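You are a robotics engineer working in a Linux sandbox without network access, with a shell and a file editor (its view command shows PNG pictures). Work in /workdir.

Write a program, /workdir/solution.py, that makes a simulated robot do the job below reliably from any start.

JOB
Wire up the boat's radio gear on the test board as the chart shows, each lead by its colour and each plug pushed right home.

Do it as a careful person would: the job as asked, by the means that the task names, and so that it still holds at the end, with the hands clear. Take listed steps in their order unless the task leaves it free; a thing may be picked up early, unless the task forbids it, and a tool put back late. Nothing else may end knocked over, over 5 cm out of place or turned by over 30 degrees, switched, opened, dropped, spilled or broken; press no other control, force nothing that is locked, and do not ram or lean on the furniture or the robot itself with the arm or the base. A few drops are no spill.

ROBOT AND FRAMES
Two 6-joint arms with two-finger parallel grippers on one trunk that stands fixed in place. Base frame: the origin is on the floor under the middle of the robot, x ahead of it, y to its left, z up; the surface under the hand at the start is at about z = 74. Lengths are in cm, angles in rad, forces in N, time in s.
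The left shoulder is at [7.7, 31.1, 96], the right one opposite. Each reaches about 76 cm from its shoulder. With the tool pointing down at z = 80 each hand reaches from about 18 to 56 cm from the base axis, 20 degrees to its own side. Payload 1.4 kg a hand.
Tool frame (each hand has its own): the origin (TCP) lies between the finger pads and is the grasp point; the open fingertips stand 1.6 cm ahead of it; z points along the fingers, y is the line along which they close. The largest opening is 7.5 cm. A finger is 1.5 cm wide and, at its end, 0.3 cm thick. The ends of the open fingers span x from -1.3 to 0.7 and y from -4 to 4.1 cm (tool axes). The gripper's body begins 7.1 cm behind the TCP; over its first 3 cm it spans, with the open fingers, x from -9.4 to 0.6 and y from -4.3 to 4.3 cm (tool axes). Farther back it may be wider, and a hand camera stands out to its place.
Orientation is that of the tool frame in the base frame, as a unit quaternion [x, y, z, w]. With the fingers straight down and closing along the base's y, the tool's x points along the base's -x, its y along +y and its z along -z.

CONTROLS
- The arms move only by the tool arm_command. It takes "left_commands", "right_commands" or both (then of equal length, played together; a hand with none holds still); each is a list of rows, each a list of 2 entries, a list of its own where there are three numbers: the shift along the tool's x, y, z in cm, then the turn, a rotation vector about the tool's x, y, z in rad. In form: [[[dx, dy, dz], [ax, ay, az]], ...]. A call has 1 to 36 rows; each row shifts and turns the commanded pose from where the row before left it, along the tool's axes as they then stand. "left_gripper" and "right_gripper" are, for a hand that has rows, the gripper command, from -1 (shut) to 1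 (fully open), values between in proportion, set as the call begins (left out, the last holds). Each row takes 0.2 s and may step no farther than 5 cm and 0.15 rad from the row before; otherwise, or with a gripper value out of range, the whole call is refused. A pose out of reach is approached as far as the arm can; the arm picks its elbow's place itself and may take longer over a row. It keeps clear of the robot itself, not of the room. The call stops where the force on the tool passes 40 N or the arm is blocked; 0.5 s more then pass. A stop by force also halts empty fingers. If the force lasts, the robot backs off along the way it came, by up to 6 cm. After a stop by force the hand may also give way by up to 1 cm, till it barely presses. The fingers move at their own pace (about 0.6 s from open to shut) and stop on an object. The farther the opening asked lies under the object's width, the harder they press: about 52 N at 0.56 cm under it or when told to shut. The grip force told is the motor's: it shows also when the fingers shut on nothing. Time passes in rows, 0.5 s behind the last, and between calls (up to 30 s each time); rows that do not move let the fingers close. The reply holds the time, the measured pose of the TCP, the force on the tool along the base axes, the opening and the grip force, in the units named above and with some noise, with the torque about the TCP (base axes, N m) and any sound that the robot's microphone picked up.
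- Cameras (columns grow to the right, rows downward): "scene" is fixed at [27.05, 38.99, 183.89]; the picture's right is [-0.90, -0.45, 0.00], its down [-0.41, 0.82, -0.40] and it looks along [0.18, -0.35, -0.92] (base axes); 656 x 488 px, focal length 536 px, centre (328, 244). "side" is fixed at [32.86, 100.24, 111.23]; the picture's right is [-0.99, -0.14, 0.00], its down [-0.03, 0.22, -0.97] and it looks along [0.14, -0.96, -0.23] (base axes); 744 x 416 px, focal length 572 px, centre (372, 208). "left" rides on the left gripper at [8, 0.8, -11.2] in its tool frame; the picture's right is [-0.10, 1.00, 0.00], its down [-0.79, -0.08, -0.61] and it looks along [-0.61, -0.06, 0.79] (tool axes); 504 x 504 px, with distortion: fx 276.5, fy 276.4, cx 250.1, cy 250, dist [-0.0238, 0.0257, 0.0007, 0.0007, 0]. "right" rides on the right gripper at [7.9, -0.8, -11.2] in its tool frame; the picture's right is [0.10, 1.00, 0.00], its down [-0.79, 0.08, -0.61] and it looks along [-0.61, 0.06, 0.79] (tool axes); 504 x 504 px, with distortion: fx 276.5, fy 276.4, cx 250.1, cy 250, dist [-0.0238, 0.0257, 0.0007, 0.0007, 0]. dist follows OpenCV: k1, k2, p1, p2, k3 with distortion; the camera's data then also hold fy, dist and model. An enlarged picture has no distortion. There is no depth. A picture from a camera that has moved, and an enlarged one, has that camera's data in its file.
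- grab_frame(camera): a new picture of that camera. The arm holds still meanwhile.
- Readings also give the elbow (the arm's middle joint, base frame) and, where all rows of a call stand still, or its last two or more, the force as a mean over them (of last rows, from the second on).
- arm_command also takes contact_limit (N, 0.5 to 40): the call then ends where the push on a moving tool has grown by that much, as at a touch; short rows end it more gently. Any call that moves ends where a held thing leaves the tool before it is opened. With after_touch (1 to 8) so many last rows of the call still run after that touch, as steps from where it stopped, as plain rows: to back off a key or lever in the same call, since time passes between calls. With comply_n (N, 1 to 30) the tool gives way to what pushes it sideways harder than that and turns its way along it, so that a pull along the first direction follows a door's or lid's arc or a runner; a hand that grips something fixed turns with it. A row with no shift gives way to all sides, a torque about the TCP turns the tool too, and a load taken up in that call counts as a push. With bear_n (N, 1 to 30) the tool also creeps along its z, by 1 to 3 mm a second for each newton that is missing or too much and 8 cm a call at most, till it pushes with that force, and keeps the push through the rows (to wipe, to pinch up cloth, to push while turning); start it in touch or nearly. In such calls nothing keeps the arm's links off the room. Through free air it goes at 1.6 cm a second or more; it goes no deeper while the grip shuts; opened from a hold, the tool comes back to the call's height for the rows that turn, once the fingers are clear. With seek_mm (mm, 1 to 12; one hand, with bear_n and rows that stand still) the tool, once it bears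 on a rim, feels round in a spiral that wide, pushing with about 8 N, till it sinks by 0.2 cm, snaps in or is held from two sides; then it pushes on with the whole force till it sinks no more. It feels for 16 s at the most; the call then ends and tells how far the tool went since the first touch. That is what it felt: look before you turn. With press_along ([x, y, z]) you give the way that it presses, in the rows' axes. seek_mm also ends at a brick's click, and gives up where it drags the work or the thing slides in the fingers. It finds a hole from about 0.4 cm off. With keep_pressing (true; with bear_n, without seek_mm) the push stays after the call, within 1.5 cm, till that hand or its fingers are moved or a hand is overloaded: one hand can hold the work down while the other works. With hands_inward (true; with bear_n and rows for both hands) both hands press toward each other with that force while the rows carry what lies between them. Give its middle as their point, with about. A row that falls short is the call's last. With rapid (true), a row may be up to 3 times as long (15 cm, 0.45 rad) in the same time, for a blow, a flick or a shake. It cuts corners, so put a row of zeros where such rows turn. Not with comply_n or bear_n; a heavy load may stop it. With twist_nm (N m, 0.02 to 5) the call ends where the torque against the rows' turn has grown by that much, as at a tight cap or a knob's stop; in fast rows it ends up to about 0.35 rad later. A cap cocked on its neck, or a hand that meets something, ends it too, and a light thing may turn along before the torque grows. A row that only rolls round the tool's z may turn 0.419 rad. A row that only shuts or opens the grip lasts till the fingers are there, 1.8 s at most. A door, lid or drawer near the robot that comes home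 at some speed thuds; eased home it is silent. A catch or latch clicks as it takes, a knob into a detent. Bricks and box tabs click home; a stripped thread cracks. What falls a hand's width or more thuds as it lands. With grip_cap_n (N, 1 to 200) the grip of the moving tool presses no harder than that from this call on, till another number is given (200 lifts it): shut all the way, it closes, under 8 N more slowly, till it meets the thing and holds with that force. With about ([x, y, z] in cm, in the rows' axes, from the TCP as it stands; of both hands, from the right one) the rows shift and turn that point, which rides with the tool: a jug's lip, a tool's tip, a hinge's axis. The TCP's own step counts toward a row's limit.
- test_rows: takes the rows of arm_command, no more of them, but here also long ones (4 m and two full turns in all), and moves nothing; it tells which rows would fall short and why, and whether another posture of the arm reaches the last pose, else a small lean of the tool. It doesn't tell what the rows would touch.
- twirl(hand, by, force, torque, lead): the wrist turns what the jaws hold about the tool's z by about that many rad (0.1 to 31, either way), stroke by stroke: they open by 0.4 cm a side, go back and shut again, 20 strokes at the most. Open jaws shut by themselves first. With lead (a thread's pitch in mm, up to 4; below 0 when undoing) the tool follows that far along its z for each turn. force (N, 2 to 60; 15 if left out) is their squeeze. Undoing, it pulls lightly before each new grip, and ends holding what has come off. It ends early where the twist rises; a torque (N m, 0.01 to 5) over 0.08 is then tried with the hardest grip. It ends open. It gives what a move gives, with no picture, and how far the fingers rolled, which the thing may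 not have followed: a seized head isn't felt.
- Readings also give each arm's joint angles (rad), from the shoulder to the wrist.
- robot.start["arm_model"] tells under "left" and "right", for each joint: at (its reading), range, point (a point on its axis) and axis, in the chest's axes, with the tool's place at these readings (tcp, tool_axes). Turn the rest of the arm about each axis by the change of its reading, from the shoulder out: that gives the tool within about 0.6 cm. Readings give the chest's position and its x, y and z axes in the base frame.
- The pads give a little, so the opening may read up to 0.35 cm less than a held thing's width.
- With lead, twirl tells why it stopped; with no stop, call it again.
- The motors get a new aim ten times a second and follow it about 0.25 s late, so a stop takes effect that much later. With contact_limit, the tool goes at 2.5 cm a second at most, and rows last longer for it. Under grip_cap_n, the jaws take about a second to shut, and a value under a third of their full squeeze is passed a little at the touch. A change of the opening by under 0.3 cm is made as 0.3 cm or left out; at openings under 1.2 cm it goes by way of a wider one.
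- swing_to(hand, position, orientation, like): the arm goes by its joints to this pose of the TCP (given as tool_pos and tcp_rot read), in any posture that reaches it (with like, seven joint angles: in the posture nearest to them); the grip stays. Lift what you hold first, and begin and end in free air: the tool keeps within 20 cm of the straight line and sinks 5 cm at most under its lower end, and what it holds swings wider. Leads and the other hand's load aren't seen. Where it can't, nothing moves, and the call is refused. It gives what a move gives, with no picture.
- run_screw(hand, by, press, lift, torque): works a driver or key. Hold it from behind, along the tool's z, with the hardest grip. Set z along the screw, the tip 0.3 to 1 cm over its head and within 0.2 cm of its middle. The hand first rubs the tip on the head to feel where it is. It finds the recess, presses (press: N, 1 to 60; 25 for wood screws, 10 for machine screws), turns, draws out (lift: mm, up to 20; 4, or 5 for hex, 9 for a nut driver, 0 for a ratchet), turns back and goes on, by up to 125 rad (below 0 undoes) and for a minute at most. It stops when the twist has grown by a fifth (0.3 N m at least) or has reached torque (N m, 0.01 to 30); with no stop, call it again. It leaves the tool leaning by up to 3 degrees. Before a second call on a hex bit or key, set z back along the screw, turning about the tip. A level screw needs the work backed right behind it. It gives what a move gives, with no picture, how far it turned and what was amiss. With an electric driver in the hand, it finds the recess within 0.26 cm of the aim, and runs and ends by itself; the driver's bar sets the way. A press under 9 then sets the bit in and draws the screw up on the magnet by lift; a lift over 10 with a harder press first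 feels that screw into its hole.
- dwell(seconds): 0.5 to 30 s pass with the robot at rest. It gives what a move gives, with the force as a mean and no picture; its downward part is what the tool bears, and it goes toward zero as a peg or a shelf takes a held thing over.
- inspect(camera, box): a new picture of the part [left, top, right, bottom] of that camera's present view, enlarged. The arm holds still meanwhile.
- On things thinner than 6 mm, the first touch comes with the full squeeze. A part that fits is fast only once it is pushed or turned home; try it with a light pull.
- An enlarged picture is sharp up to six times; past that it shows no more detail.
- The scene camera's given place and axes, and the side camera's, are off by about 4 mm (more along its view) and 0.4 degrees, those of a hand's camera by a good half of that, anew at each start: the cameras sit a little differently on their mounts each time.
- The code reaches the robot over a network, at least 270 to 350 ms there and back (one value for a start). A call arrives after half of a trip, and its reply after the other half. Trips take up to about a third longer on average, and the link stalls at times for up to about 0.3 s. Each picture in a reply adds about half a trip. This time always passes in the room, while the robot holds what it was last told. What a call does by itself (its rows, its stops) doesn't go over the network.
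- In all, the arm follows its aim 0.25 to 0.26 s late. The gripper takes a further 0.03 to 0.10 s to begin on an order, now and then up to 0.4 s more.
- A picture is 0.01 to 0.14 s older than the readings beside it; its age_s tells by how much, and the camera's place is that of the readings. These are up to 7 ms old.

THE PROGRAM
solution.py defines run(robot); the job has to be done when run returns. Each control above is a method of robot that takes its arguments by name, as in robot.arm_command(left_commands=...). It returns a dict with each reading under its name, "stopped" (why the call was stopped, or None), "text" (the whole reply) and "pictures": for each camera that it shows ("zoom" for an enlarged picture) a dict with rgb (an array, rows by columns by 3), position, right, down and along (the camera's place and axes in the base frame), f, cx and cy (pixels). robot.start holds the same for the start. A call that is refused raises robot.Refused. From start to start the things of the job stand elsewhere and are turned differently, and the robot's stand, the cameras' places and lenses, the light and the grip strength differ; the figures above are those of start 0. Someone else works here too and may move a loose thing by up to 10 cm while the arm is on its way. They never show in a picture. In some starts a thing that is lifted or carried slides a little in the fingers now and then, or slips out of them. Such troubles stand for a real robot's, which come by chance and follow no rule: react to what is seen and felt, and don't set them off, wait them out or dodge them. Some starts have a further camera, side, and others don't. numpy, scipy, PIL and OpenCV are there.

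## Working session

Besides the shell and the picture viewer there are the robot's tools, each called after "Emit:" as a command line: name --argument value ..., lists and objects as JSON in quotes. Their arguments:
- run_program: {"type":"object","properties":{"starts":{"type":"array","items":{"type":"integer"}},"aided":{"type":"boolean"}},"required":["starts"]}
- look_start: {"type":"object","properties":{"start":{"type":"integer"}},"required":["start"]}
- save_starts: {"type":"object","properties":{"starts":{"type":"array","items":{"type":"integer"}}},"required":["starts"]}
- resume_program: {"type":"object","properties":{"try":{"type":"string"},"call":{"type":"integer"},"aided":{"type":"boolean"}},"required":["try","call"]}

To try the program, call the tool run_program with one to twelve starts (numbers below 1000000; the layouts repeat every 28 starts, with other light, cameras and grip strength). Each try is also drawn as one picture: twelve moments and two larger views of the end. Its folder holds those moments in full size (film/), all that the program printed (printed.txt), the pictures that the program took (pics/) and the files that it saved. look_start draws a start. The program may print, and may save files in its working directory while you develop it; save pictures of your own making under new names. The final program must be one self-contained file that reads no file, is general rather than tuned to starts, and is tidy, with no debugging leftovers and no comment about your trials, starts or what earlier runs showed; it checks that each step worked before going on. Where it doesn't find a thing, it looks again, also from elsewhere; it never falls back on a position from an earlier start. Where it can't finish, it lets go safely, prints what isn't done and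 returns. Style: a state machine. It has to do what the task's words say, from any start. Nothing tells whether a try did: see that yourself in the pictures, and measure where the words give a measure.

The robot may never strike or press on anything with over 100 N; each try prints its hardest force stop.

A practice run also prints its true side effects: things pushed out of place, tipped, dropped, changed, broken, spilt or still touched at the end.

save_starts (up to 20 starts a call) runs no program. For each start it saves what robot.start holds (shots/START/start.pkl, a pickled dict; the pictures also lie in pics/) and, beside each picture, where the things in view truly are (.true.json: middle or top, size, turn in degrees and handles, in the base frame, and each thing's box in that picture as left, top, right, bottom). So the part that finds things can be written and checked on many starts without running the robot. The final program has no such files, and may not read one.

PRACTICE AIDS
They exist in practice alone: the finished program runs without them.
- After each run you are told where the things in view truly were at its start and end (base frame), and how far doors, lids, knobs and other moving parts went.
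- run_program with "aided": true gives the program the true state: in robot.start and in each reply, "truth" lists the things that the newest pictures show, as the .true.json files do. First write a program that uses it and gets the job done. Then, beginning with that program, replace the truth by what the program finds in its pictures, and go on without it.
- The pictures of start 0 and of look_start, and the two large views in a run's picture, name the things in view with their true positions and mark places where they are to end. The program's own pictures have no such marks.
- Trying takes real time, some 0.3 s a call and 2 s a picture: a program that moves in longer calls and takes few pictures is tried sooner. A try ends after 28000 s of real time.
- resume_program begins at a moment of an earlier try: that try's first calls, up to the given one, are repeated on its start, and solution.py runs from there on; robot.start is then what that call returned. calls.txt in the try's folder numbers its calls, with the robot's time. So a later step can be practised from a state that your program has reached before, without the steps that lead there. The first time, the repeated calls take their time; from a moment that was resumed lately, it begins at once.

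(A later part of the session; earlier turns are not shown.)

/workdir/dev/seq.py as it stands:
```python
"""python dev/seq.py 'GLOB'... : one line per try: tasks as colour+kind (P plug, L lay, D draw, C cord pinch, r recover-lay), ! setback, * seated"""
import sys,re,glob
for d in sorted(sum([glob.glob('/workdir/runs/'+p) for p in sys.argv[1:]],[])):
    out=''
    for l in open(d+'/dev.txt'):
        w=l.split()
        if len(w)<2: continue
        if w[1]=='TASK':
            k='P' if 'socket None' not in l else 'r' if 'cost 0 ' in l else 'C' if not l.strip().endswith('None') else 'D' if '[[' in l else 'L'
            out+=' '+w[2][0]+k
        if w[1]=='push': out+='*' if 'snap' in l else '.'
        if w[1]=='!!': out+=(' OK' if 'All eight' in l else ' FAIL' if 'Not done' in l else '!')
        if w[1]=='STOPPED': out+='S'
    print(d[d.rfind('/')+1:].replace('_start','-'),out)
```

```bash
cd /workdir; cat src/c_arms.py; cat src/e_job.py
```

```text
# ---------------------------------------------------------------------------- the arms
class Setback(Exception):
    """A step did not work; the job lets go, looks again and goes on."""


class Stop(Setback):
    """The robot ended a move because it met too much force."""


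class Arm:
    """One arm. Poses are in the board's frame and corrected for the error of the readings."""

    def __init__(self, rig, side):
        self.rig, self.side = rig, side
        self.skew = np.eye(4)                 # from the hand as read to the hand as it is
        self.aim = self.joints
        self.opening = FULL_OPENING
        self.white = None
        self.camera_shifts = [np.zeros(3)]    # estimates of the camera's place on its mount
        self.camera_mount = inverse(self.reading) @ self.camera_of(rig.reply['pictures'][side])
        self.lens = rig.reply['pictures'][side]

    @staticmethod
    def camera_of(picture):
        return frame(picture['position'],
                     np.stack([picture['right'], picture['down'], picture['along']], 1))

    @property
    def joints(self):
        return np.delete(np.array(self.rig.reply[self.side + '_joint angles'], float), 2)

    @property
    def reading(self):
        return frame(self.rig.reply[self.side + '_tool_pos'],
                     Rotation.from_quat(self.rig.reply[self.side + '_tcp_rot']).as_matrix())

    @property
    def pose(self):
        return inverse(self.rig.board) @ self.reading @ self.skew

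    @property
    def width(self):
        return self.rig.reply[self.side + '_grip_width']

    @property
    def support(self):
        """The upward force on the hand."""
        return self.rig.reply[self.side + '_contact_force'][2]

    @property
    def trailing(self):
        """How far the hand is from its aim."""
        return np.linalg.norm((tool_pose(self.side, self.aim) - self.reading)[:3, 3])

    def solve(self, pose):
        return joints_for(self.side, self.rig.board @ pose @ inverse(self.skew))

    def room_before_stand(self, reading):
        """How much nearer the robot lets the camera come to its own stand."""
        x, y, z = (reading @ self.camera_mount)[:3, 3]
        beyond = np.array([x - max(0, 2.5 - abs(y) / 5), z]) - STAND_CORNER
        return np.linalg.norm(beyond.clip(0)) - 5.4

    def margin(self, *poses):
        """The least room in these poses: of the joints, of the camera before the stand, and
        of the hand beside the wall."""
        margins = []
        for pose in poses:
            stand = self.room_before_stand(self.rig.board @ pose @ inverse(self.skew))
            sides = apply(self.rig.board @ pose, HAND_EXTREMES[:, :3])[:, 1] - HAND_EXTREMES[:, 3]
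            margins += [joint_margin(self.solve(pose)), (stand + 0.7) / 10,
                        (sides.min() - self.rig.wall + 0.5) / 10]
        return min(margins)

    def lag_at(self, pose):
        """What to add to the aim to make up for falling short of this pose."""
        return np.clip(self.solve(pose) - joints_for(self.side, self.reading), -0.1, 0.1)

    def push(self, pose, tool_point, force):
        return deflection(self.side, self.solve(pose), tool_point, self.rig.board[:3, :3] @ force)

    def swing(self, pose):
        """Goes by the joints through free air."""
        joints = np.clip(self.solve(pose), JOINT_MIN + 0.03, JOINT_MAX - 0.03)
        goal = tool_pose(self.side, joints)
        self.rig.call('swing_to', hand=self.side, position=goal[:3, 3].tolist(),
                      orientation=Rotation.from_matrix(goal[:3, :3]).as_quat().tolist(),
                      like=np.insert(joints, 2, 0).tolist())
        self.aim = joints

    def track(self, poses, step=3.0, lag=0.0):
        """Aims, row by row, along straight lines from the present aim through the poses;
        step is the rows' length, for all lines or for each."""
        last = inverse(self.rig.board) @ tool_pose(self.side, self.aim - lag) @ self.skew
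        aims = []
        for pose, length in zip(poses, np.broadcast_to(step, len(poses))):
            move = inverse(last) @ pose
            count = int(max(np.linalg.norm(move[:3, 3]), np.linalg.norm(rotation_of(move)) * 25)
                        / length) + 1
            aims += [np.clip(self.solve(between(last, pose, (row + 1) / count)) + lag,
                             JOINT_MIN + 0.01, JOINT_MAX - 0.01) for row in range(count)]
            last = pose
        return aims

    def move(self, *poses, step=3.0, lag=0.0, rest=2):
        aims = self.track(poses, step, lag)
        self.rig.play({self: aims + aims[-1:] * rest})

    def tow(self, poses, most_lag, least_lag=0.0):
        """Moves in short legs, as long as the hand trails its aim by an amount between these."""
        aims = self.track(poses, 2.2)
        for first in range(0, len(aims), 3):
            if self.trailing < least_lag:
                return
            self.rig.play({self: aims[first:first + 3]})
            dev('tow', self.trailing, self.pose[:3, 3].round(0), self.rig.reply[self.side + '_contact_force'])  # dev
            if self.trailing > most_lag:
                self.aim = self.joints
                raise Setback('the lead is caught')

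    def set_opening(self, opening):
        self.opening = opening
        self.rig.play({self: [self.aim] * 4})

    def look(self, points=None, radius=None):
        """A picture from the hand's camera: all of it, or what lies round these points."""
        if points is None:
            picture = self.rig.call('grab_frame', camera=self.side)['pictures'][self.side]
        else:
            local = apply(inverse(self.pose @ self.camera_mount), points)
            scales = self.lens['f'] / local[:, 2:].clip(1)
            low, high = ((local[:, :2] - radius) * scales).min(0), ((local[:, :2] + radius) * scales).max(0)
            half, size = min(max(high - low) / 2, 240), np.array(self.lens['rgb'].shape[1::-1])
            middle = np.clip([self.lens['cx'], self.lens['cy']] + (low + high) / 2, half, size - half)
            box = np.r_[middle - half, middle + half].round().astype(int).tolist()
            picture = self.rig.call('inspect', camera=self.side, box=box)['pictures']['zoom']
        if self.white is None:
            self.white = table_shade(picture['rgb'])
        mount = inverse(self.reading) @ self.camera_of(picture)
        view = View(picture, mount, self.pose, self.width, self.white)
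        shift = camera_shift(view) if points is not None and self.width > 2 else None
        dev('camera shift', shift) if self.width > 2 else 0  # dev
        if shift is not None and np.linalg.norm(shift) < 0.55:
            self.camera_shifts.append(shift)
        view.mount = frame(np.median(self.camera_shifts, 0)) @ mount
        return view

    def believe(self, pose):
        """Takes the hand to be at this pose."""
        self.skew = inverse(self.reading) @ self.rig.board @ pose


class Rig:
    """The robot: its newest readings, both arms, and where the board stands before it."""

    def __init__(self, robot):
        self.robot, self.reply = robot, robot.start
        self.heard = ''
        self.board = on_table(50, -5, 0)      # a first guess, to aim the cameras by
        self.walls = []                       # each look's estimate of the right-hand wall's y
        self.wall = -np.inf
        self.arms = [Arm(self, side) for side in SIDES]

    def other(self, arm):
        return self.arms[arm is self.arms[0]]

    def call(self, control, **arguments):
        try:
            reply = getattr(self.robot, control)(**arguments)
        except self.robot.Refused as refusal:
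            raise Setback(f'{control} was refused: {refusal}') from refusal
        self.heard += str(reply.get('heard') or '')
        if 'left_tool_pos' in reply:
            self.reply = reply
        if reply.get('stopped'):
            for arm in self.arms:
                arm.aim = arm.joints
            raise Stop(f'{control} stopped: {reply["stopped"]}')
        return reply

    def play(self, tracks):
        """Plays equally long lists of joint aims, one for each moving arm."""
        rows = {arm: [] for arm in tracks}
        poses = {arm: [tool_pose(arm.side, aim) for aim in [arm.aim] + aims]
                 for arm, aims in tracks.items()}
        for index in range(len(next(iter(tracks.values())))):
            pairs = {arm: path[index:index + 2] for arm, path in poses.items()}
            moves = [inverse(start) @ end for start, end in pairs.values()]
            count = int(max(max(np.linalg.norm(move[:3, 3]) / 4.8,
                                np.linalg.norm(rotation_of(move)) / 0.145) for move in moves)) + 1
            for (arm, pair), part in product(pairs.items(), range(count)):
                move = inverse(between(*pair, part / count)) @ between(*pair, (part + 1) / count)
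                rows[arm].append([move[:3, 3].tolist(), rotation_of(move).tolist()])
        for arm, aims in tracks.items():
            arm.aim = aims[-1]
        for first in range(0, len(next(iter(rows.values()))), 36):
            arguments = {}
            for arm in tracks:
                arguments[arm.side + '_commands'] = rows[arm][first:first + 36]
                arguments[arm.side + '_gripper'] = 2 * arm.opening / FULL_OPENING - 1
            self.call('arm_command', **arguments)


# ---------------------------------------------------------------------------- the job
LOOKOUTS = [(-21, 24, 27), (-21, 15, 29), (-17, 31, 29), (-24, 9, 30)]      # of the left hand
MOST_ROUNDS = 45
FAIR_COST = 4.0       # a plug that is more awkward to take than this is laid out anew first
PUSH_FORCES = (15, 18, 21, 24, 27)
HOLD_FORCE = 22
MOST_STRAIN = 18.0    # how far the steadying hand may be aimed beyond the board's top
MOST_TOWING_LAG = 3.5     # a hand that trails its aim by more than this is held back by the lead
MOST_PEELING_LAG = 11.0
SLACK_LAG = 2.5
AIM_OFFSETS = [(0, 0.25), (0, 0.5), (0.25, 0.35), (-0.25, 0.35), (0, 0)]   # y and z


class Job:
    """The state machine. Each state is a method that returns the next state."""

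    def __init__(self, robot):
        self.rig = Rig(robot)
        self.seated = {}          # socket: colour of the plug that is home in it
        self.survey = None
        self.task = None
        self.carrying = False
        self.hold = None          # the held plug's frame in the hand's
        self.holding = None       # the pose of the hand that steadies the board
        self.firmness = 1.0       # the share of its full press that this hand can give
        self.socket = None        # where the socket was last sighted
        self.lag = 0.0
        self.misses = 0           # of the held plug
        self.stumbles = 0         # since the last look over the table
        self.blind_looks = 0      # that showed nothing to do, in a row
        self.rounds = 0
        self.partings = 0
        self.origin = None        # where what the hand holds was taken from
        self.tried = []           # all tasks so far
        self.efforts = dict.fromkeys(CHART, 0)    # tasks since a lead's last plug went home

    def run(self, state=None):
        state = state or self.look_over
        while state:
            dev_state(self, state)  # dev
            try:
                state = state()
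            except Setback as setback:
                print(f'{state.__name__}: {setback}')
                self.stumbles += 1
                state = (None if state == self.finish else
                         self.recover if self.stumbles < 6 else self.finish)
        self.report()

    def report(self):
        missing = [f'{colour} ({sum(socket not in self.seated for socket in sockets)} not home)'
                   for colour, sockets in CHART.items() if not set(sockets) <= set(self.seated)]
        print('Not done: ' + ', '.join(missing) if missing else 'All eight plugs are home.')

    @property
    def arm(self):
        return self.task.grip.arm

    @property
    def helper(self):
        return self.rig.other(self.arm)

    # ------------------------------------------------------------------------ looking
    def park(self, arm):
        sign, board = SIDES[arm.side], self.rig.board
        aside = sign * max(34, 35 + sign * board[1, 3])
        arm.swing(inverse(board) @ hand_pose([28, aside, 101], 0, rad(15)))

    def view_of_board(self, arm):
        view = arm.look()
        expected = view.tool
        share = fit_board(view, expected, 1) if self.survey else 0
        if share < 0.65:
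            view.tool = expected
            search_board(view, 16, 0.35)
            share = fit_board(view, view.tool, 3)
        dev('view', arm.side, share)  # dev
        if share < 0.55:
            raise Setback('the board does not show')
        return view

    def look_over(self):
        """Looks at the board and the table with both hands."""
        rig = self.rig
        x, y, z = LOOKOUTS[(self.blind_looks + max(0, self.stumbles - 1)) % len(LOOKOUTS)]
        for arm in sorted(rig.arms, key=lambda arm: SIDES[arm.side] * arm.pose[1, 3]):
            arm.swing(hand_pose([x, y * SIDES[arm.side], z], 0, rad(15)))
            arm.opening = 0
        rig.play({arm: [arm.aim] * 4 for arm in rig.arms})
        views = [self.view_of_board(arm) for arm in rig.arms]

        def misfit(place):
            skews = [inverse(arm.reading) @ on_table(*place) @ view.tool
                     for arm, view in zip(rig.arms, views)]
            return np.concatenate([np.r_[(apply(skew, SKEW_PIVOT) - SKEW_PIVOT) / 0.5,
                                         rotation_of(skew) / 0.05] for skew in skews])

        rig.board = on_table(*best_fit(misfit, [*rig.board[:2, 3], 0]))
        for arm, view in zip(rig.arms, views):
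            arm.believe(view.tool)
        rig.walls.append(find_wall(views[1], rig.board))
        rig.wall = np.median(rig.walls)
        self.survey = Survey(views, self.seated, rig.board, rig.wall)
        self.seated, self.stumbles, self.task = dict(self.survey.seated), 0, None
        dev_survey(self)  # dev
        return self.choose

    def choose(self):
        """Picks the next task, lead by lead; a lead that gives trouble waits for the others.
        The long yellow lead is drawn aside first, so that it and the blue one do not get
        under each other's loops."""
        self.rounds += 1
        if len(self.seated) == 2 * len(CHART) or self.rounds > MOST_ROUNDS:
            return self.finish
        if self.partings < 3:
            self.task = Lead(self.survey, self.rig, 'yellow').parting_task()
            if self.task:
                dev_task(self.task)  # dev
                self.partings += 1
                return self.take
        order = ['green', 'blue', 'yellow', 'red']
        if any(plug.colour == 'blue' and plug.centre[1] > 3 for plug in self.survey.plugs):
            order[:2] = 'blue', 'green'
        for colour in sorted(order, key=lambda colour: self.efforts[colour] // 4):
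< truncated lines 328-355 >
...[1, 1, 0.5, 0.3, 0.05]))
                if abs(wrap(state[3] - piece.yaw)) < 0.7:
                    fits.append((share, state))
            if fits and max(share for share, _ in fits) > 0.7:
                break
        share, state = max(fits, key=lambda fit: fit[0], default=(0, None))
        dev('hover', share, share and state[:3] - piece.centre, share and np.degrees([wrap(state[3] - piece.yaw), state[4]]))  # dev
        if share < 0.35:
            raise Setback(f'the {piece.colour} plug is not where it was')
        return Plug(piece.colour, state[:3], state[3], dip=np.clip(-1.3 * (state[4] + 0.04), 0, 0.5))

    def take(self):
        arm, grip = self.arm, self.task.grip
        self.park(self.helper)
        goal = grip.onto(self.task.piece)
        arm.swing(lifted(goal, 16))
        arm.opening = grip.opening
        arm.move(lifted(goal, HOVER + 2))
        self.lag = arm.lag_at(lifted(goal, HOVER + 2))
        arm.move(lifted(goal, HOVER), step=1, lag=self.lag)
        self.task.piece = self.find_below()
        grip = self.task.grip = grip.adapted(self.task.piece)
        goal = grip.onto(self.task.piece)
        for run in range(4):
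            arm.move(lifted(goal, HOVER), lifted(goal, 1.8), step=1, lag=self.lag)
            self.lag = self.lag + arm.lag_at(lifted(goal, 1.8))
            error = np.linalg.norm((arm.pose - lifted(goal, 1.8))[:3, 3])
            dev('above', arm.pose[:3, 3] - lifted(goal, 1.8)[:3, 3])  # dev
            if error < 0.3 + 0.05 * run:
                break
        if error > 1:
            raise Setback('the hand does not get to the plug')
        aim, firm = goal, 6 if self.task.piece.remainder else 3
        for depth in (0.7, 1.3, 1.9, 2.5):
            arm.move(*[lifted(aim, height - depth) for height in (0, 0, 0.4)], step=0.5, lag=self.lag)
            dev('down', arm.pose[:3, 3] - goal[:3, 3], self.rig.reply[arm.side + '_contact_force'])  # dev
            error = (arm.pose - goal)[:3, 3]
            if arm.support > (firm if error[2] > 0.35 - depth else 8):
                break
            aim = frame(error * [-0.6, -0.6, 0]) @ aim
        try:
            arm.set_opening(0)
        except Stop:
            arm.set_opening(0)
        dev('shut', arm.pose[:3, 3] - goal[:3, 3], arm.width)  # dev
        least, most = (0.05, 0.45) if self.task.piece.remainder else (0.85, 1.3)
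        if arm.width < most:
            self.carrying = True
            self.origin = replace(self.task.piece, yaw=self.task.piece.yaw + grip.twist)
            arm.move(lifted(goal, 4), step=1.5, lag=self.lag)
        if not least < arm.width < most:
            raise Setback(f'the fingers have not got it alone (opening {arm.width} cm)')
        if self.task.spot:
            return self.lay_down
        self.hold = inverse(grip.pose(np.zeros(3), 0))
        if not self.check_hold():
            raise Setback('the plug does not show between the fingers')
        return self.carry

    @property
    def held_ends(self):
        """Where the two ends of the held plug are."""
        return apply(self.arm.pose @ self.hold, [-1.6 * EX, 2.2 * EX])

    def check_hold(self, view=None):
        """Measures how the plug sits in the fingers, and whether it can be plugged so.
        False if the picture does not tell."""
        arm, grip = self.arm, self.task.grip
        if not 0.85 < arm.width < 1.3:
            raise Setback(f'the fingers do not hold the plug alone (opening {arm.width} cm)')
        view = view or arm.look(self.held_ends, 1.2)
        pose, view.tool = view.tool, grip.pose(np.zeros(3), 0)
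        last = view.tool @ self.hold
        start = np.r_[last[:3, 3], np.arctan2(last[1, 0], last[0, 0]), np.arcsin(last[2, 0])]
        state, share = fit_plug(view, self.task.piece.colour, np.zeros(5),
                                np.array([0.6, 0.15, 0.2, 0.08, 0.15]), start, held=True)
        dev('hold', state[:3], np.degrees(state[3:]), share, arm.width)  # dev
        hold, view.tool = inverse(view.tool) @ plug_frame(state), pose
        if share < 0.35:
            return False
        if not (2.5 * max(0, state[4] - 0.05) - 0.72 < state[0] < 1.0 and -0.22 < state[4] < 0.33):
            raise Setback('the plug sits badly in the fingers')
        self.hold = hold
        return True

    def lay_down(self):
        """Carries what the hand holds to its spot, and lets go of it on the table."""
        arm, task = self.arm, self.task
        poses = route(task.grip, task.piece, task.spot, task.summits)
        if len(task.summits) > 1:
            arm.tow(poses[:2], MOST_PEELING_LAG)
            arm.tow([frame([3, 0, 12]) @ poses[1]], MOST_PEELING_LAG, least_lag=SLACK_LAG)
            poses = poses[2:]
        arm.tow(poses, MOST_TOWING_LAG)
        goal, lag = task.grip.pose(task.spot.centre, task.spot.yaw), arm.lag_at(poses[-1])
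        arm.move(lifted(goal, 1.5), lifted(goal, -0.8), step=(1.5, 0.5), lag=lag)
        dev('laid', arm.pose[:3, 3] - goal[:3, 3], arm.width, self.rig.reply[arm.side + '_contact_force'])  # dev
        if np.linalg.norm((arm.pose - goal)[:3, 3]) > 4:
            raise Setback('the hand does not get to the spot')
        arm.set_opening(2.8)
        self.carrying = False
        arm.move(lifted(goal, 3), lifted(goal, 15), step=(1, 3), lag=lag, rest=0)
        return self.look_over

    # ------------------------------------------------------------------------ plugging
    @property
    def pin(self):
        """The tip of the held plug's pin, in the hand's frame."""
        return apply(self.hold, EX * (BODY_LENGTH / 2 + PIN_LENGTH[self.task.piece.colour]))

    def facing(self, point):
        """The hand's pose that has the pin's tip at a point and square to the board."""
        upright = hand_pose(np.zeros(3), 0, self.task.grip.pitch)
        axis = upright[:3, :3] @ self.hold[:3, 0]
        return frame(point) @ turned(np.cross(axis, EX)) @ upright @ frame(-self.pin)

    def carry(self):
        arm = self.arm
        gate = self.facing([-GATE_GAP, self.task.socket, CARRY_HEIGHT])
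        high = lifted(arm.pose, CARRY_HEIGHT - apply(arm.pose, self.pin)[2])
        arm.move(high, frame(EX * min(0, -8 - high[0, 3])) @ high, gate, rest=3)
        return self.sight_board

    def sight_board(self):
        view = self.arm.look()
        share = refit_board(view, 0.5)
        dev('gate', share, view.tool[:3, 3] - self.arm.pose[:3, 3], np.degrees(rotation_of(view.tool @ inverse(self.arm.pose))))  # dev
        if share < 0.35:
            raise Setback('the board is not where it was')
        self.arm.believe(view.tool)
        self.check_hold()
        return self.steady_board

    def steady_board(self):
        """Sets the other hand's shut fingers on the board."""
        helper = self.helper
        self.holding = holding_pose(self.survey, helper, self.task.socket)
        helper.swing(lifted(self.holding, 11))
        helper.move(lifted(self.holding, 4), step=2)
        helper.move(lifted(self.holding, -0.7), step=1, lag=helper.lag_at(lifted(self.holding, 4)))
        dev('holder', apply(helper.pose, FINGER_HEEL) - apply(self.holding, FINGER_HEEL), apply(self.holding, FINGER_HEEL))  # dev
        self.socket, self.lag = socket_point(self.task.socket), 0.0
        self.misses, self.firmness = 0, 1.0
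        return self.approach

    def pin_offset(self):
        return apply(self.arm.pose, self.pin) - self.socket

    def sight_socket(self, span):
        """Measures the plug in the fingers and the socket's ring in one picture."""
        view = self.arm.look([*self.held_ends, self.socket - UP * span, self.socket + UP * span], 1.2 + span / 2)
        self.check_hold(view)
        centre, share = fit_ring(view, search_ring(view, self.socket, span) if span else self.socket)
        dev('ring', centre - socket_point(self.task.socket), share)  # dev
        if share > 0.27:
            self.socket = centre
        return share

    def approach(self):
        """Brings the pin before its socket, so that the ring shows between the fingers."""
        rise = (self.task.grip.pose(np.zeros(3), 0) @ self.hold)[2, 0]
        aside = [-RUN_UP_GAP, 0.3 * self.arm.camera_mount[1, 3], 3 * min(0, rise) - 0.1]
        for span, least in ((0.9, 0.5), (0.9, 0.45), (1.4, 0.4), (0.9, 0.3)):
            goal = self.facing(self.socket + aside)
            self.arm.move(frame(-EX * 1.5) @ goal, goal, step=(1.5, 0.5), lag=self.lag)
            self.lag = self.lag + self.arm.lag_at(goal)
            dev('first', self.pin_offset())  # dev
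            if self.sight_socket(span) > least:
                return self.line_up
        raise Setback('the socket does not show')

    @property
    def target(self):
        return self.socket + np.r_[0, AIM_OFFSETS[self.misses]]

    def line_up(self):
        """Runs the pin up to the socket, again and again, until it comes to rest before it."""
        arm, sighted = self.arm, False
        for run in range(10):
            goal = self.facing(self.target - EX * READY_GAP)
            arm.move(frame(EX * (READY_GAP - RUN_UP_GAP)) @ goal, goal, step=(0.7, 0.3), lag=self.lag)
            self.lag = self.lag + arm.lag_at(goal) * (0.9 if run < 2 else 0.6)
            if not sighted and np.linalg.norm((apply(arm.pose, self.pin) - self.target)[1:]) < 0.3:
                self.sight_socket(0)
                sighted = True
            error = apply(arm.pose, self.pin) - self.target
            dev('run', error)  # dev
            if sighted and np.linalg.norm(error[1:]) < 0.12 + 0.003 * run ** 2 + 0.005 * run:
                return self.push_home
        raise Setback('the pin does not come to rest before its socket')

    def bearing(self):
        """What to add to the steadying hand's aim so that it bears on the board."""
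        helper, heading = self.helper, unit(self.holding[:3, 2] * [1, 1, 0])
        press = helper.push(self.holding, FINGER_HEEL, HOLD_FORCE * (-UP - 0.2 * heading - 0.1 * EX))
        for share in np.linspace(1, 0.4, 13):
            aim = tool_pose(helper.side, helper.aim + share * press)
            if (np.linalg.norm((aim - helper.reading)[:3, 3]) < MOST_STRAIN
                    and helper.room_before_stand(aim) > 0.5):
                break
        return share * press

    def push_home(self):
        """Pushes, harder each time, while the other hand bears on the board, till it snaps.
        The hand rocks about the pin meanwhile, so that the pin does not jam."""
        arm, helper, colour = self.arm, self.helper, self.task.piece.colour
        tip = self.target + EX * 0.6
        goal = self.facing(tip)
        arm.move(goal, step=0.25, lag=arm.aim - arm.solve(self.facing(self.target - EX * READY_GAP)), rest=0)
        inside, steadying, press, rows = arm.aim, helper.aim, self.bearing(), np.arange(33)
        rocking = np.array([arm.solve(frame(tip) @ turned(rad([0, -3 - 3.5 * np.sin(phase), 2 * np.cos(phase)]))
                                      @ frame(-tip) @ goal) for phase in (rows - 8) * np.pi / 4]) - arm.solve(goal)
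        for force in PUSH_FORCES:
            self.rig.heard = ''
            pushes = (rocking + arm.push(goal, self.pin, (EX - 0.1 * UP) * force)) \
                * np.interp(rows, (0, 4, 11, 25, 32), (0, 0.2, 1, 1, 0))[:, None]
            presses = np.outer(np.interp(rows, (0, 7, 26, 32), (0, 1, 1, 0)), press * self.firmness)
            try:
                self.rig.play({arm: list(inside + pushes), helper: list(steadying + presses)})
            except Stop as stop:
                self.rig.play({arm: [inside], helper: [steadying]})
                if helper.side in str(stop):
                    self.firmness *= 0.8
            dev('push', force, self.pin_offset(), self.rig.heard, apply(helper.pose, FINGER_HEEL) - apply(self.holding, FINGER_HEEL))  # dev
            if 'snap' in self.rig.heard or 'click' in self.rig.heard:
                self.seated[self.task.socket], self.efforts[colour] = colour, 0
                return self.let_go
            depth, *astray = self.pin_offset()
            if apply(helper.pose, FINGER_HEEL)[0] < 0.6:
                raise Setback('the steadying hand has slipped')
            if depth > PIN_LENGTH[colour] + 0.6:
                raise Setback('the board gives way')
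            if depth < -0.5:
                sight = self.socket - apply(arm.pose, arm.camera_mount[:3, 3])
                self.socket = self.socket + sight * (depth + 0.2) / sight[0]
            if depth < 0.35 or np.linalg.norm(astray) > 0.8:
                break
        self.misses += 1
        if self.misses == len(AIM_OFFSETS):
            raise Setback(f'the {colour} plug does not go home')
        return self.approach

    def let_go(self):
        arm, pose = self.arm, self.arm.pose
        arm.move(pose, lag=self.lag, rest=0)
        arm.set_opening(2.6)
        self.carrying = False
        arm.move(frame([-0.6, 0, 3]) @ pose, frame([-4, 0, 15]) @ pose, step=(1, 3), lag=self.lag,
                 rest=0)
        self.helper.move(lifted(self.holding, 11), rest=0)
        self.holding = None
        return self.look_over

    # ------------------------------------------------------------------------ setbacks
    def back_off(self, arm, height):
        """Draws a hand back from the board's face, and lifts it."""
        pose = arm.pose
        if -7 < pose[0, 3] < 0.5 and abs(pose[1, 3]) < 27 and pose[2, 3] < SOCKET_HEIGHT + 3:
            pose = frame(EX * (-7 - pose[0, 3])) @ pose
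        arm.move(pose, lifted(pose, max(0, height - pose[2, 3])), step=(1, 2.5))

    def recover(self):
        """Brings the hands clear; what a hand still holds is laid down in the open."""
        task = self.task
        self.carrying = self.carrying and self.arm.width > 0.05 and self.stumbles < 4
        if self.carrying:
            self.back_off(self.arm, 6)
        elif task:
            self.arm.set_opening(2.8)
            self.back_off(self.arm, 16)
        if self.holding is not None:
            self.holding = None
            self.back_off(self.helper, 18)
            self.park(self.helper)
        if not self.carrying:
            return self.look_over
        grip = replace(task.grip, twist=0.0)
        held = self.arm.pose @ inverse(grip.pose(np.zeros(3), 0))
        piece = Plug(task.piece.colour, np.r_[held[:2, 3], BODY_RADIUS],
                     np.arctan2(held[1, 0], held[0, 0]))
        lead = Lead(self.survey, self.rig, piece.colour)
        plan = not task.spot and lead.laying_task(piece, grip, lead.far_end(task.piece))
        spot = plan.spot if plan else piece if task.spot is self.origin else self.origin
        self.task = Task(piece, grip, 0, spot=spot)
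        dev_task(self.task)  # dev
        return self.lay_down

    def finish(self):
        for arm in self.rig.arms:
            if arm.width > 0.1:
                arm.set_opening(2.8)
            self.back_off(arm, 16)
            self.park(arm)


def run(robot):
    Job(robot).run()
```

```bash
cd /workdir; cat src/d_plan.py
```

```text
# ---------------------------------------------------------------------------- planning
HOVER = 4.5           # the hand looks at a plug from this far above its grip
CARRY_HEIGHT = 9.5
PEEL_HEIGHT = 26.0
DRAW_HEIGHTS = (28.0, 29.5)       # a plug lifted so high draws the other end of its lead
DRAW_REACHES = (20.0, 16.5)       # to so far from the point below it
# For each purpose of laying a plug down: how far its cord may well be left bent, and how much
# it matters that the plug can be plugged from there.
FAIR_BENDS = {'lay': 0.8, 'part': 0.5, 'draw': 1.3}
URGENCIES = {'lay': 6.0, 'part': 0.0, 'draw': 2.5}
GATE_GAP = 5.0        # the hand looks at the board with the pin this far from it
RUN_UP_GAP = 2.6      # the pin is lined up in runs from this far before the socket
READY_GAP = 0.7       # to this far


def lifted(pose, height):
    return frame(UP * height) @ pose


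def shortfall(value, wanted):
    return np.maximum(0.0, 1 - value / wanted) ** 2


def hand_spheres(opening):
    """Centres and radii that cover the fingers, the gripper, its camera and the wrist."""
    spheres = [[x, sign * (opening / 2 + thick), z, 0] for z, front, thick in FINGER_SECTIONS
               for x in (front, (front + 0.7) / 2, 0.7) for sign in (1, -1)]
    spheres += [[x, y, -8.2, 1.1] for x in (-8.4, -4.4, -0.4) for y in (-3.4, 0, 3.4)]
    spheres += [[8, y, -11.2, 1.8] for y in (-0.8, 0.8)]
    spheres += [[-4.4, 0, z, 4.5] for z in (-13, -18, -23)]
    return np.array(spheres)


def room_for_hand(survey, pose, opening):
    spheres = hand_spheres(opening)
    return survey.clearance(apply(pose, spheres[:, :3]), spheres[:, 3])


@dataclass
class Grip:
    """A way to take something that lies on the table, the fingers' heels beside it."""
    arm: Arm
    pitch: float
    roll: float = 0.0
    twist: float = 0.0        # of the hand against the plug; the shutting fingers take it out
    backward: bool = False    # the hand heads toward the cord, not toward the pin
    opening: float = 3.2
    cost: float = 0.0

    def heading(self, yaw):
        return wrap(yaw + np.pi * self.backward)

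    def pose(self, centre, yaw, dip=0.0):
        """The hand's pose for a plug with this centre and yaw, whose pin points down by dip."""
        depth = (BODY_RADIUS - 0.8 * abs(np.sin(self.roll))) / np.cos(self.roll)
        behind = 1 - 1.2 * self.pitch if self.backward else 0.7
        return (frame(centre) @ turned(UP * self.heading(yaw)) @ turned(EX * self.roll)
                @ turned(EY * dip * (self.pitch > rad(30) and not self.backward))
                @ hand_pose([-behind, 0, -depth], 0, self.pitch, tool_point=FINGER_HEEL))

    def onto(self, plug):
        return self.pose(plug.centre, plug.yaw + self.twist, plug.dip)

    def adapted(self, plug):
        """This grip, or the nearest twist of it with which the hand gets to the plug."""
        most = rad(55 if plug.remainder else 37)
        for change in sorted(rad(np.arange(-32, 33, 4)), key=abs):
            grip = replace(self, twist=self.twist + change)
            if abs(grip.twist) < most and self.arm.margin(grip.onto(plug)) > 0.02:
                return grip
        raise Setback('the hand cannot turn to the plug')


@dataclass
class Task:
    """To take a plug or a piece of its cord, and put it into a socket or down on a spot."""
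    piece: Plug
    grip: Grip
    cost: float
    socket: float = None
    spot: Plug = None
    summits: tuple = ()           # where it is lifted to on the way, to draw the lead in

    def resembles(self, other):
        return (self.grip.arm is other.grip.arm and self.grip.backward == other.grip.backward
                and self.piece.colour == other.piece.colour
                and (self.socket is None) == (other.socket is None)
                and bool(self.piece.remainder) == bool(other.piece.remainder)
                and np.linalg.norm(self.piece.centre - other.piece.centre)
                < (6 if self.piece.remainder else 2.5))


def in_the_way(survey, plug, opening):
    """How much other leads, or the table's edge, are where the fingers come down; infinite
    if they would come down round a seated plug or its cord, or pinch two cords."""
    pose = frame(plug.centre) @ turned(UP * plug.yaw)
    gap = look_up(survey.overhead, apply(pose, np.outer([-2, -1, 0, 1], EX))).min() - opening / 2
    across = apply(pose, [[x, y, 0] for x in np.arange(-1.2, 0.7, 0.2)
                          for y in np.arange(-opening / 2 - 0.4, opening / 2 + 0.5, 0.2)])
    others = look_up(survey.clutter[plug.colour], across)
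    if gap < 1.1 or (plug.remainder and others.min() < 0.6):
        return np.inf
    return (12 * np.mean(others < 0) + 2 * np.mean(look_up(survey.room, across) < 0)
            + 8 * shortfall(gap, 2.6))


def grips_for(survey, plug, arm, backward, pitches, rolls):
    """The ways in which this arm can take this plug, the best first."""
    grips = []
    crowding = {opening: in_the_way(survey, plug, opening) for opening in (3.2, 2.4)}
    for pitch, roll, twist in product(pitches, rolls, (0, 12, -12, 24, -24)):
        for opening in (3.2, 2.4)[:1 + (abs(twist) < 20)]:
            grip = Grip(arm, rad(pitch), rad(roll), rad(twist), backward, opening)
            pose = grip.onto(plug)
            margin = arm.margin(pose, lifted(pose, CARRY_HEIGHT))
            if margin < 0.07:
                break
            room = room_for_hand(survey, pose, opening)
            if room > 0 and np.isfinite(crowding[opening]):
                grip.cost = (abs(pitch - pitches[0]) / 25 + (roll / 12) ** 2 + (twist / 20) ** 2
                             + (3.2 - opening) + 3 * shortfall(margin, 0.3)
                             + 4 * shortfall(room, 1.5) + crowding[opening])
                grips.append(grip)
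    return sorted(grips, key=lambda grip: grip.cost)


def socket_point(socket):
    return np.array([0, socket, SOCKET_HEIGHT])


def holding_pose(survey, arm, socket):
    """Where the shut fingers of this arm best press the board down while the other hand
    pushes at this socket: on a module's flat top, as upright as the arm's length allows."""
    shoulder = apply(inverse(arm.rig.board), [6, 30 * SIDES[arm.side], 96])
    options = []
    for box in BOARD_BOXES[1:]:
        for x, y, pitch in product((1.8, 2.8), np.linspace(box[1] + 2.2, box[4] - 2.2, 4),
                                   range(20, 66, 5)):
            apart = (y - socket) * SIDES[arm.side]
            spot = np.array([x, y, box[5]])
            pose = hand_pose(spot, np.arctan2(*(spot - shoulder)[1::-1]), rad(pitch),
                             tool_point=FINGER_HEEL)
            if apart > 14 and arm.margin(pose, lifted(pose, 9)) > 0.12:
                room = room_for_hand(survey, lifted(pose, 1.2), 0)
                options.append((abs(apart - 19) / 8 + pitch / 20 - x + 5 * shortfall(room, 1), pose))
    return min(options, key=lambda option: option[0])[1] if options else None


def plugging_cost(survey, arm, pitch, socket):
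    """How awkward it is for this arm to push a plug into this socket; infinite if it cannot."""
    seat = Grip(arm, pitch).pose(socket_point(socket) - EX * BODY_LENGTH / 2, 0)
    pushing = arm.solve(seat) + arm.push(seat, FINGER_HEEL, 24 * EX)
    margin = min(arm.margin(seat, frame([-GATE_GAP - 2, 0, 6]) @ seat), joint_margin(pushing) + 0.1)
    if margin < 0.1 or holding_pose(survey, arm.rig.other(arm), socket) is None:
        return np.inf
    return 3 * shortfall(margin, 0.3) + 2 * (arm.solve(seat)[4] - np.pi / 2) ** 2


def route(grip, start, spot, summits=()):
    """The hand's poses on the way from where it took a piece to above a spot. From the summit
    of a draw it stays high at first, so that the cord stays taut and pushes nothing back."""
    def pose(centre, heading, pitch):
        return grip.pose(centre, heading + np.pi * grip.backward) @ turned(EY * (grip.pitch - pitch))

    first, last = grip.heading(start.yaw + grip.twist), grip.heading(spot.yaw)
    origin = start.centre + UP * CARRY_HEIGHT - min(start.remainder, 4) * direction(start.yaw)
    goal, pitch, delay = spot.centre + UP * 6, grip.pitch, 1
    if len(summits) > 1:
        origin[1] = summits[0][1]
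    poses = [pose(origin, first, pitch)] + [pose(point, 0, rad(42)) for point in summits[:-1]]
    if summits:
        origin = summits[-1]
        first, pitch, delay = (last, pitch, 1) if start.remainder else (0.0, rad(36), 3)
    else:
        origin[0] = min(origin[0], -6)
    return poses + [pose(origin + (goal - origin) * [share ** delay, share, share ** delay],
                         first + share * (last - first), pitch + share ** delay * (grip.pitch - pitch))
                    for share in np.linspace(0, 1, 9)]


class Lead:
    """What can be done next with one lead."""

    def __init__(self, survey, rig, colour):
        self.survey, self.rig, self.colour, self.length = survey, rig, colour, CORD_LENGTH[colour]
        self.free = [socket for socket in CHART[colour] if socket not in survey.seated]
        self.seated = [seated_plug(colour, socket) for socket in CHART[colour]
                       if socket in survey.seated]
        self.plugs = [plug for plug in survey.plugs if plug.colour == colour]
        self.clutter = survey.clutter[colour]
        self.socket_costs = {(arm, pitch, socket): plugging_cost(survey, arm, rad(pitch), socket)
                             for arm, pitch, socket in product(rig.arms, (35, 42), self.free)}

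    def mate(self, plug):
        """The plug at the other end of the cord, if it shows."""
        return next((other for other in self.seated + self.plugs
                     if np.linalg.norm(other.centre - plug.centre) > 2.7), None)

    def far_end(self, plug):
        """The plug at the other end of the cord; if it does not show, where the cord heads."""
        if self.mate(plug):
            return self.mate(plug)
        cord = self.survey.trace_cord(plug, self.length)
        onward = unit(cord[-1] - [plug.centre, *cord][-min(4, len(cord) + 1)]) * [1, 1, 0]
        return Plug(self.colour, cord[-1] + (0.8 * (self.length - len(cord)) + 2.25) * onward,
                    np.arctan2(onward[1], onward[0]))

    def runs_back(self, plug):
        """Whether this plug's cord runs past the board to a plug that is out of reach."""
        return (not self.seated and not plug.remainder and self.far_end(plug).centre[0]
                > max(7 if self.mate(plug) else 4, plug.centre[0] + 12))

    def drawing(self, plug, arm):
        """Where to lift a plug to, to draw the other end of its lead forward: first beside the
        board, which peels the cord out if the board stands on it, then near the table's edge;
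        higher where the lane is too narrow for the hand to get at a plug beside the board."""
        passing = min(self.survey.trace_cord(plug, self.length), key=lambda point: abs(point[0]))[1]
        room = np.minimum(self.survey.room, self.survey.overhead - 2)
        options = []
        for y, x in product(np.sign(passing) * np.arange(27, 38, 0.5), range(-24, -18)):
            lane = look_up(room, np.c_[np.arange(-14, 5), np.full(19, y)]).min()
            summits = np.array([-3, y, PEEL_HEIGHT]), np.array([x, y, DRAW_HEIGHTS[int(lane < 6.5)]])
            margin = arm.margin(*[hand_pose(point + UP, 0, rad(pitch))
                                  for point, pitch in zip(summits, (42, 36))])
            overhang = max(0, 0.5 - self.survey.inland(summits[1])) * (x < -21)
            options.append((5 * shortfall(lane, 11) + ((y - passing) / 12) ** 2 + x / 5 + overhang
                            + 30 * shortfall(margin, 0.15), summits))
        return min(options, key=lambda option: option[0])[1]

    def hoisting(self, piece):
        """Where to lift a piece from the middle of a seated plug's cord to, to haul in its end."""
        if self.seated and piece.remainder > (12 if self.plugs else 0):
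            held = self.length + 2.25 - piece.remainder
            return (self.seated[0].tail + min(0.9 * held, piece.remainder) * direction(0, rad(78)),)
        return ()

    def trouble(self, places):
        """How hard it would be to get at plugs that lie at these places."""
        survey = self.survey
        low, tall, _ = [look_up(distance, places).clip(0) for _, distance in survey.obstacles]
        return (8 * shortfall(look_up(survey.room, places).clip(0), 4.5)
                + 5 * shortfall(low, 6) + 8 * shortfall(tall, 6)
                + 8 * shortfall(look_up(survey.overhead, places), 7)
                + 8 * shortfall(survey.inland(places), 6) + (places[..., 0] + 2).clip(0) / 3)

    def straying(self, places, socket):
        """How much plugs at these places would be pushed about by their cord, perhaps over the
        table's edge, or lie under it, when their mate goes into this socket."""
        slack = self.length - np.linalg.norm(places - socket_point(socket), axis=-1)
        beside = np.hypot((places[..., 0] + 9).clip(None, 0), places[..., 1] - socket)
        return (np.clip(slack / 8, 0, 1.5) * (0.8 + 5 * shortfall(self.survey.inland(places), 11))
                + 8 * shortfall(beside, 7))

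    def propping(self, places, axes):
        """How much plugs that lie so would be tipped by their cord riding over a raised loop."""
        return np.max([(most - behind / 4) * shortfall(
            look_up(distances, places - behind * axes).clip(0), 1.5)
            for most, distances in ((4.5, self.survey.loops[self.colour]), (7, self.survey.overhead))
            for behind in np.arange(2, 12, 0.8)], 0)

    def plugging_tasks(self, plug):
        """The ways to take a plug as it lies and put it into a free socket."""
        mate = self.far_end(plug)
        awkward = self.propping(plug.centre, direction(plug.yaw)) / 2
        if not self.seated:
            awkward += min(self.trouble(mate.centre) + 3 * (not self.mate(plug)), 12)
        for arm in self.rig.arms:
            grips = grips_for(self.survey, plug, arm, False, (35, 42), (0, 7, -7, 14, -14))
            for pitch, socket in product((35, 42), self.free):
                grip = next((grip for grip in grips if grip.pitch == rad(pitch)), None)
                if grip and np.isfinite(self.socket_costs[arm, pitch, socket]):
                    cost = awkward + grip.cost + self.socket_costs[arm, pitch, socket]
                    yield Task(plug, grip, cost + (not self.seated) * self.straying(mate.centre, socket),
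                               socket)

    def open_places(self):
        """Places where a plug would lie in the open, and how crowded each is."""
        places = map_points(BODY_RADIUS)[::7, ::7].reshape(-1, 3)
        room = look_up(self.survey.room, places)
        crowding = (8 * shortfall(room, 6) + 8 * shortfall(look_up(self.clutter, places), 3.5)
                    + 24 * shortfall(look_up(self.survey.overhead, places), 6)
                    + 2.5 * self.covering(places, places))
        kept = (places[:, 0] < -5) & (places[:, 1] < 35) & (room > 3) & (crowding < 6)
        return places[kept], crowding[kept]

    def retaking_cost(self, spot):
        """How awkward it would be to plug from this spot."""
        costs = [np.inf]
        for arm in self.rig.arms:
            pose = Grip(arm, rad(35)).onto(spot)
            margin = arm.margin(pose)
            if margin > 0.07:
                costs.append(3 * shortfall(margin, 0.45)
                             + 4 * shortfall(room_for_hand(self.survey, pose, 3.2), 2.5)
                             + min(self.socket_costs[arm, 35, socket] for socket in self.free))
        return min(costs)

    def covering(self, starts, ends):
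        """How much straight cords between these points would lie over other leads' plugs."""
        chords, costs = ends - starts, 0.0
        for plug in self.survey.plugs:
            if plug.colour != self.colour:
                shares = (chords * (plug.centre - starts)).sum(-1) / (1e-9 + (chords ** 2).sum(-1))
                nearest = starts + shares.clip(0, 1)[..., None] * chords
                costs = costs + 4 * shortfall(np.linalg.norm(nearest - plug.centre, axis=-1), 4.5)
        return costs

    def spot_costs(self, held, grip, mate, purpose):
        """For plugs that lie at open places (columns) and point in all directions (rows):
        the spots for the held piece, and how far each is from what is wanted: in the open,
        with the cord not in a heap, and with a loose mate drawn or pushed to a good place."""
        places, crowding = self.open_places()
        yaws = rad(np.arange(-180, 180, 12))[:, None]
        turns = grip.heading(yaws) - grip.heading(held.yaw)
        axes = np.stack([np.cos(yaws), np.sin(yaws), 0 * yaws], -1)
        spots = places - 0.8 * held.remainder * axes
        costs = (crowding + 0.1 * turns ** 2 + 99 * (look_up(self.survey.room, spots) < 2)
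                 + 2 * shortfall(look_up(self.clutter, places + 2 * axes).clip(0), 1.5)
                 + 2 * shortfall(look_up(self.survey.room, places - 7 * axes).clip(0), 2)
                 + 1.5 * held.remainder * shortfall(self.survey.inland(places), 14)
                 + 8 * shortfall(np.linalg.norm((places - mate.centre)[:, :2], axis=1), 9)
                 + self.propping(places, axes))
        chords, chord = (spots - 2.25 * axes - mate.tail) * [1, 1, 0], (held.tail - mate.tail)[:2]
        leaving = wrap(np.arctan2(chords[..., 1], chords[..., 0]) - mate.yaw - np.pi)
        before = wrap(np.arctan2(chord[1], chord[0]) - mate.yaw - np.pi)
        curl = before + wrap(held.yaw - before - mate.yaw - np.pi)
        arriving = curl + turns - leaving
        bends = abs(np.array([leaving * bool(self.seated),
                              wrap(arriving) if self.hoisting(held) else arriving]))
        length = self.length - held.remainder
        slack = (length - np.linalg.norm(chords, axis=-1)
                 - 4.5 * (bends - np.sin(bends.clip(0, np.pi))).sum(0))
        costs += (bends[1] / FAIR_BENDS[purpose]) ** 2
        if self.seated:
            return spots, yaws, (costs + ((slack - 4) / 9) ** 2 + 99 * (slack < 2)
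                                 + self.covering(mate.tail, places))
        pushed = (np.clip(slack - 2 * max(0, length - np.linalg.norm(chord)), 0, 10)
                  * np.interp(bends[1], (0.3, 1.0), (1, 0.35)))
        landings = mate.centre - unit(chords) * np.minimum(slack, pushed)[..., None]
        costs += self.trouble(landings) + self.covering(landings, places) / 2
        if purpose == 'part':
            return spots, yaws, costs + abs(landings[..., 1] - max(self.free) + 3) / 1.2
        costs += 8 * shortfall(look_up(self.survey.overhead, (landings + mate.centre) / 2), 6)
        costs += (slack / 9) ** 2 + (pushed / 5) ** 2 + self.covering(landings, places) / 2
        return spots, yaws, costs + np.min([self.straying(np.broadcast_to(end, landings.shape), socket)
                                            for end, socket in product((places, landings), self.free)], 0)

    def laying_task(self, piece, grip, mate, summits=(), purpose='lay'):
        """The best way to lay a piece, taken with this grip, so that its plug is easy to take."""
        held = replace(piece, yaw=piece.yaw + grip.twist)
        if purpose == 'draw':
            reach = np.interp(summits[1][2], DRAW_HEIGHTS, DRAW_REACHES)
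            mate = Plug(self.colour, summits[1] * [1, 1, 0] + EX * reach, 0)
            held = Plug(self.colour, mate.centre - EX * (self.length + 4.5), np.pi)
        spots, yaws, costs = self.spot_costs(held, grip, mate, purpose)
        best = None
        for index in np.argsort(costs, None)[:6000]:
            turn, place = np.unravel_index(index, costs.shape)
            spot, cost = Plug(self.colour, spots[turn, place], yaws[turn, 0]), costs[turn, place]
            if cost > (best.cost - grip.cost if best else 40):
                break
            pose = grip.pose(spot.centre, spot.yaw)
            if grip.arm.margin(pose) > 0.08:
                plug = replace(spot, centre=spot.centre + 0.8 * piece.remainder * direction(spot.yaw))
                cost += (grip.cost + min(self.retaking_cost(plug), URGENCIES[purpose])
                         + 4 * shortfall(room_for_hand(self.survey, pose, 3.2), 2))
                if (cost < (best.cost if best else np.inf)
                        and grip.arm.margin(*route(grip, piece, spot, summits)) > 0.03):
                    best = Task(piece, grip, cost, spot=spot, summits=summits)
        return best

    def laying_tasks(self, piece, mate, purpose='lay'):
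        """The ways to take a piece from either end and lay it out anew."""
        drawing = self.runs_back(piece)
        purpose = 'draw' if drawing else purpose
        for backward, arm in product((True,) if drawing else (False, True), self.rig.arms):
            grips = (grips_for(self.survey, piece, arm, backward, (15, 30), (0,)) if piece.remainder else
                     grips_for(self.survey, piece, arm, backward, (20, 10, 35), (0, 7, -7, 14, -14, 21, -21)))
            summits = self.drawing(piece, arm) if drawing and grips else self.hoisting(piece)
            task = grips and self.laying_task(piece, grips[0], mate, summits, purpose)
            if task:
                task.cost += piece.remainder / 2
                yield task

    def cord_pieces(self):
        """Pieces of cord by which a loose plug can be moved, each with the lead's other plug."""
        for plug in self.plugs:
            cord, mate = self.survey.trace_cord(plug, 15), self.far_end(plug)
            for index in range(2, len(cord) - 2, 2):
                yield self.piece_of(cord[::-1], len(cord) - 1 - index, index + 2.25), mate
        for plug in self.seated + (self.plugs if len(self.plugs) < len(self.free) else []):
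            cord = self.survey.trace_cord(plug, self.length)
            for index in range(len(cord) - 1, 11, -2):
                yield self.piece_of(cord, index, self.length - index + 2.25), plug

    def piece_of(self, cord, index, remainder):
        along = cord[min(index + 2, len(cord) - 1)] - cord[index - 2]
        return Plug(self.colour, np.r_[cord[index, :2], BODY_RADIUS], np.arctan2(along[1], along[0]),
                    remainder=remainder)

    def parting_task(self):
        """How to draw the lead to the right until all of it lies before its own sockets;
        None if it does."""
        if self.seated or not self.plugs:
            return None
        piece = min(self.plugs, key=lambda plug: plug.centre[1])
        mate = self.far_end(piece)
        if mate.centre[1] < max(self.free) + 2.5:
            return None
        tasks = [task for task in self.laying_tasks(piece, mate, 'part')
                 if np.linalg.norm(task.spot.centre - mate.centre) > self.length + 6.5]
        return min(tasks, key=lambda task: task.cost, default=None)

    def next_task(self, fair_cost, tried):
        """Plugging if it costs no more than is fair; else laying a plug out anew; else moving
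        it by its cord. What has been tried before costs more."""
        stages = [
            (task for plug in self.plugs for task in self.plugging_tasks(plug)),
            (task for plug in self.plugs for task in self.laying_tasks(plug, self.far_end(plug))),
            (task for piece, mate in self.cord_pieces() for task in self.laying_tasks(piece, mate))]
        best = None
        for stage, least in zip(stages, (0, fair_cost, fair_cost + 2)):
            if best and best.cost <= least:
                break
            for task in stage:
                repeats = sum(task.resembles(other) for other in tried)
                task.cost = least + task.cost / (3 if least else 1) + 2 * repeats ** 2
                if repeats < 3 and (best is None or task.cost < best.cost):
                    best = task
        return best
```

```bash
cd /workdir; python dev/seq.py '043*' | cut -c1-900; sed -n 108,160p src/e_job.py
```

```text
043-112  yL bP* gD gP* gP* bP* yP* yC yP.* rD rP* rP* OK
043-129  yL bP* gD gP* gP* bP* yP.* yP* rD rP* rP* OK
043-130  yL bP* gD gP* gP* bP* yL yP* yP! yC! yC! yC rD rP* rP* yL yP* OK
043-132  yL bP* bPS.* gD gPS..* gPS.* yPS...* yP* rD rP* rP* OK
043-134  yL bP..* gD gP* gP! gL gP! gr gP* bL bP.* yP* yP* rD rP* rP* OK
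043-135  yL bPS.* gD gP* gL gP* bL yL bL bP* yL yP* yP* rD rPS...* rP* OK
043-137  yL bP* bL gD gP* gC gC! gC! gP* bP* yL yP.* yP* rD rP! rr rP.* rP* OK
043-138  yL bP* gD gP* gL gP* bL bP* yP* yP* rD rP* rP* OK
    def choose(self):
        """Picks the next task, lead by lead; a lead that gives trouble waits for the others.
        The long yellow lead is drawn aside first, so that it and the blue one do not get
        under each other's loops."""
        self.rounds += 1
        if len(self.seated) == 2 * len(CHART) or self.rounds > MOST_ROUNDS:
            return self.finish
        if self.partings < 3:
            self.task = Lead(self.survey, self.rig, 'yellow').parting_task()
            if self.task:
                dev_task(self.task)  # dev
                self.partings += 1
                return self.take
        order = ['green', 'blue', 'yellow', 'red']
        if any(plug.colour == 'blue' and plug.centre[1] > 3 for plug in self.survey.plugs):
            order[:2] = 'blue', 'green'
        for colour in sorted(order, key=lambda colour: self.efforts[colour] // 4):
            if not set(CHART[colour]) <= set(self.seated):
                self.task = Lead(self.survey, self.rig, colour).next_task(
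                    FAIR_COST + 1.5 * self.efforts[colour], self.tried)
                if self.task:
                    dev_task(self.task)  # dev
                    self.tried.append(self.task)
                    self.efforts[colour] += 1
                    self.blind_looks = 0
                    return self.take
        self.blind_looks += 1
        return self.look_over if self.blind_looks < 2 * len(LOOKOUTS) else self.finish

    # ------------------------------------------------------------------------ taking
    def find_below(self):
        """Where the piece lies that the hand hovers over; its height may be misjudged too."""
        piece = self.task.piece
        view = self.arm.look([piece.centre + UP * 0.8], 6)
        if piece.remainder:
            found = find_cord(view, piece)
            if found:
                return found
            raise Setback(f'the {piece.colour} cord is not where it was')
        offsets, fits = np.arange(-3, 3.1, 0.2), []
        for height in (0, 1.2, -1.2, 2.4):
            places = piece.centre + np.array([[x, y, height] for x in offsets for y in offsets])
            for found in find_plugs(view, piece.colour, places)[:2]:
                state, share = fit_plug(view, piece.colour, np.r_[found.centre, found.yaw, 0],
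                                        np.array([1, 1, 0.5, 0.3, 0.05]))
                if abs(wrap(state[3] - piece.yaw)) < 0.7:
                    fits.append((share, state))
            if fits and max(share for share, _ in fits) > 0.7:
                break
        share, state = max(fits, key=lambda fit: fit[0], default=(0, None))
        dev('hover', share, share and state[:3] - piece.centre, share and np.degrees([wrap(state[3] - piece.yaw), state[4]]))  # dev
        if share < 0.35:
            raise Setback(f'the {piece.colour} plug is not where it was')
```

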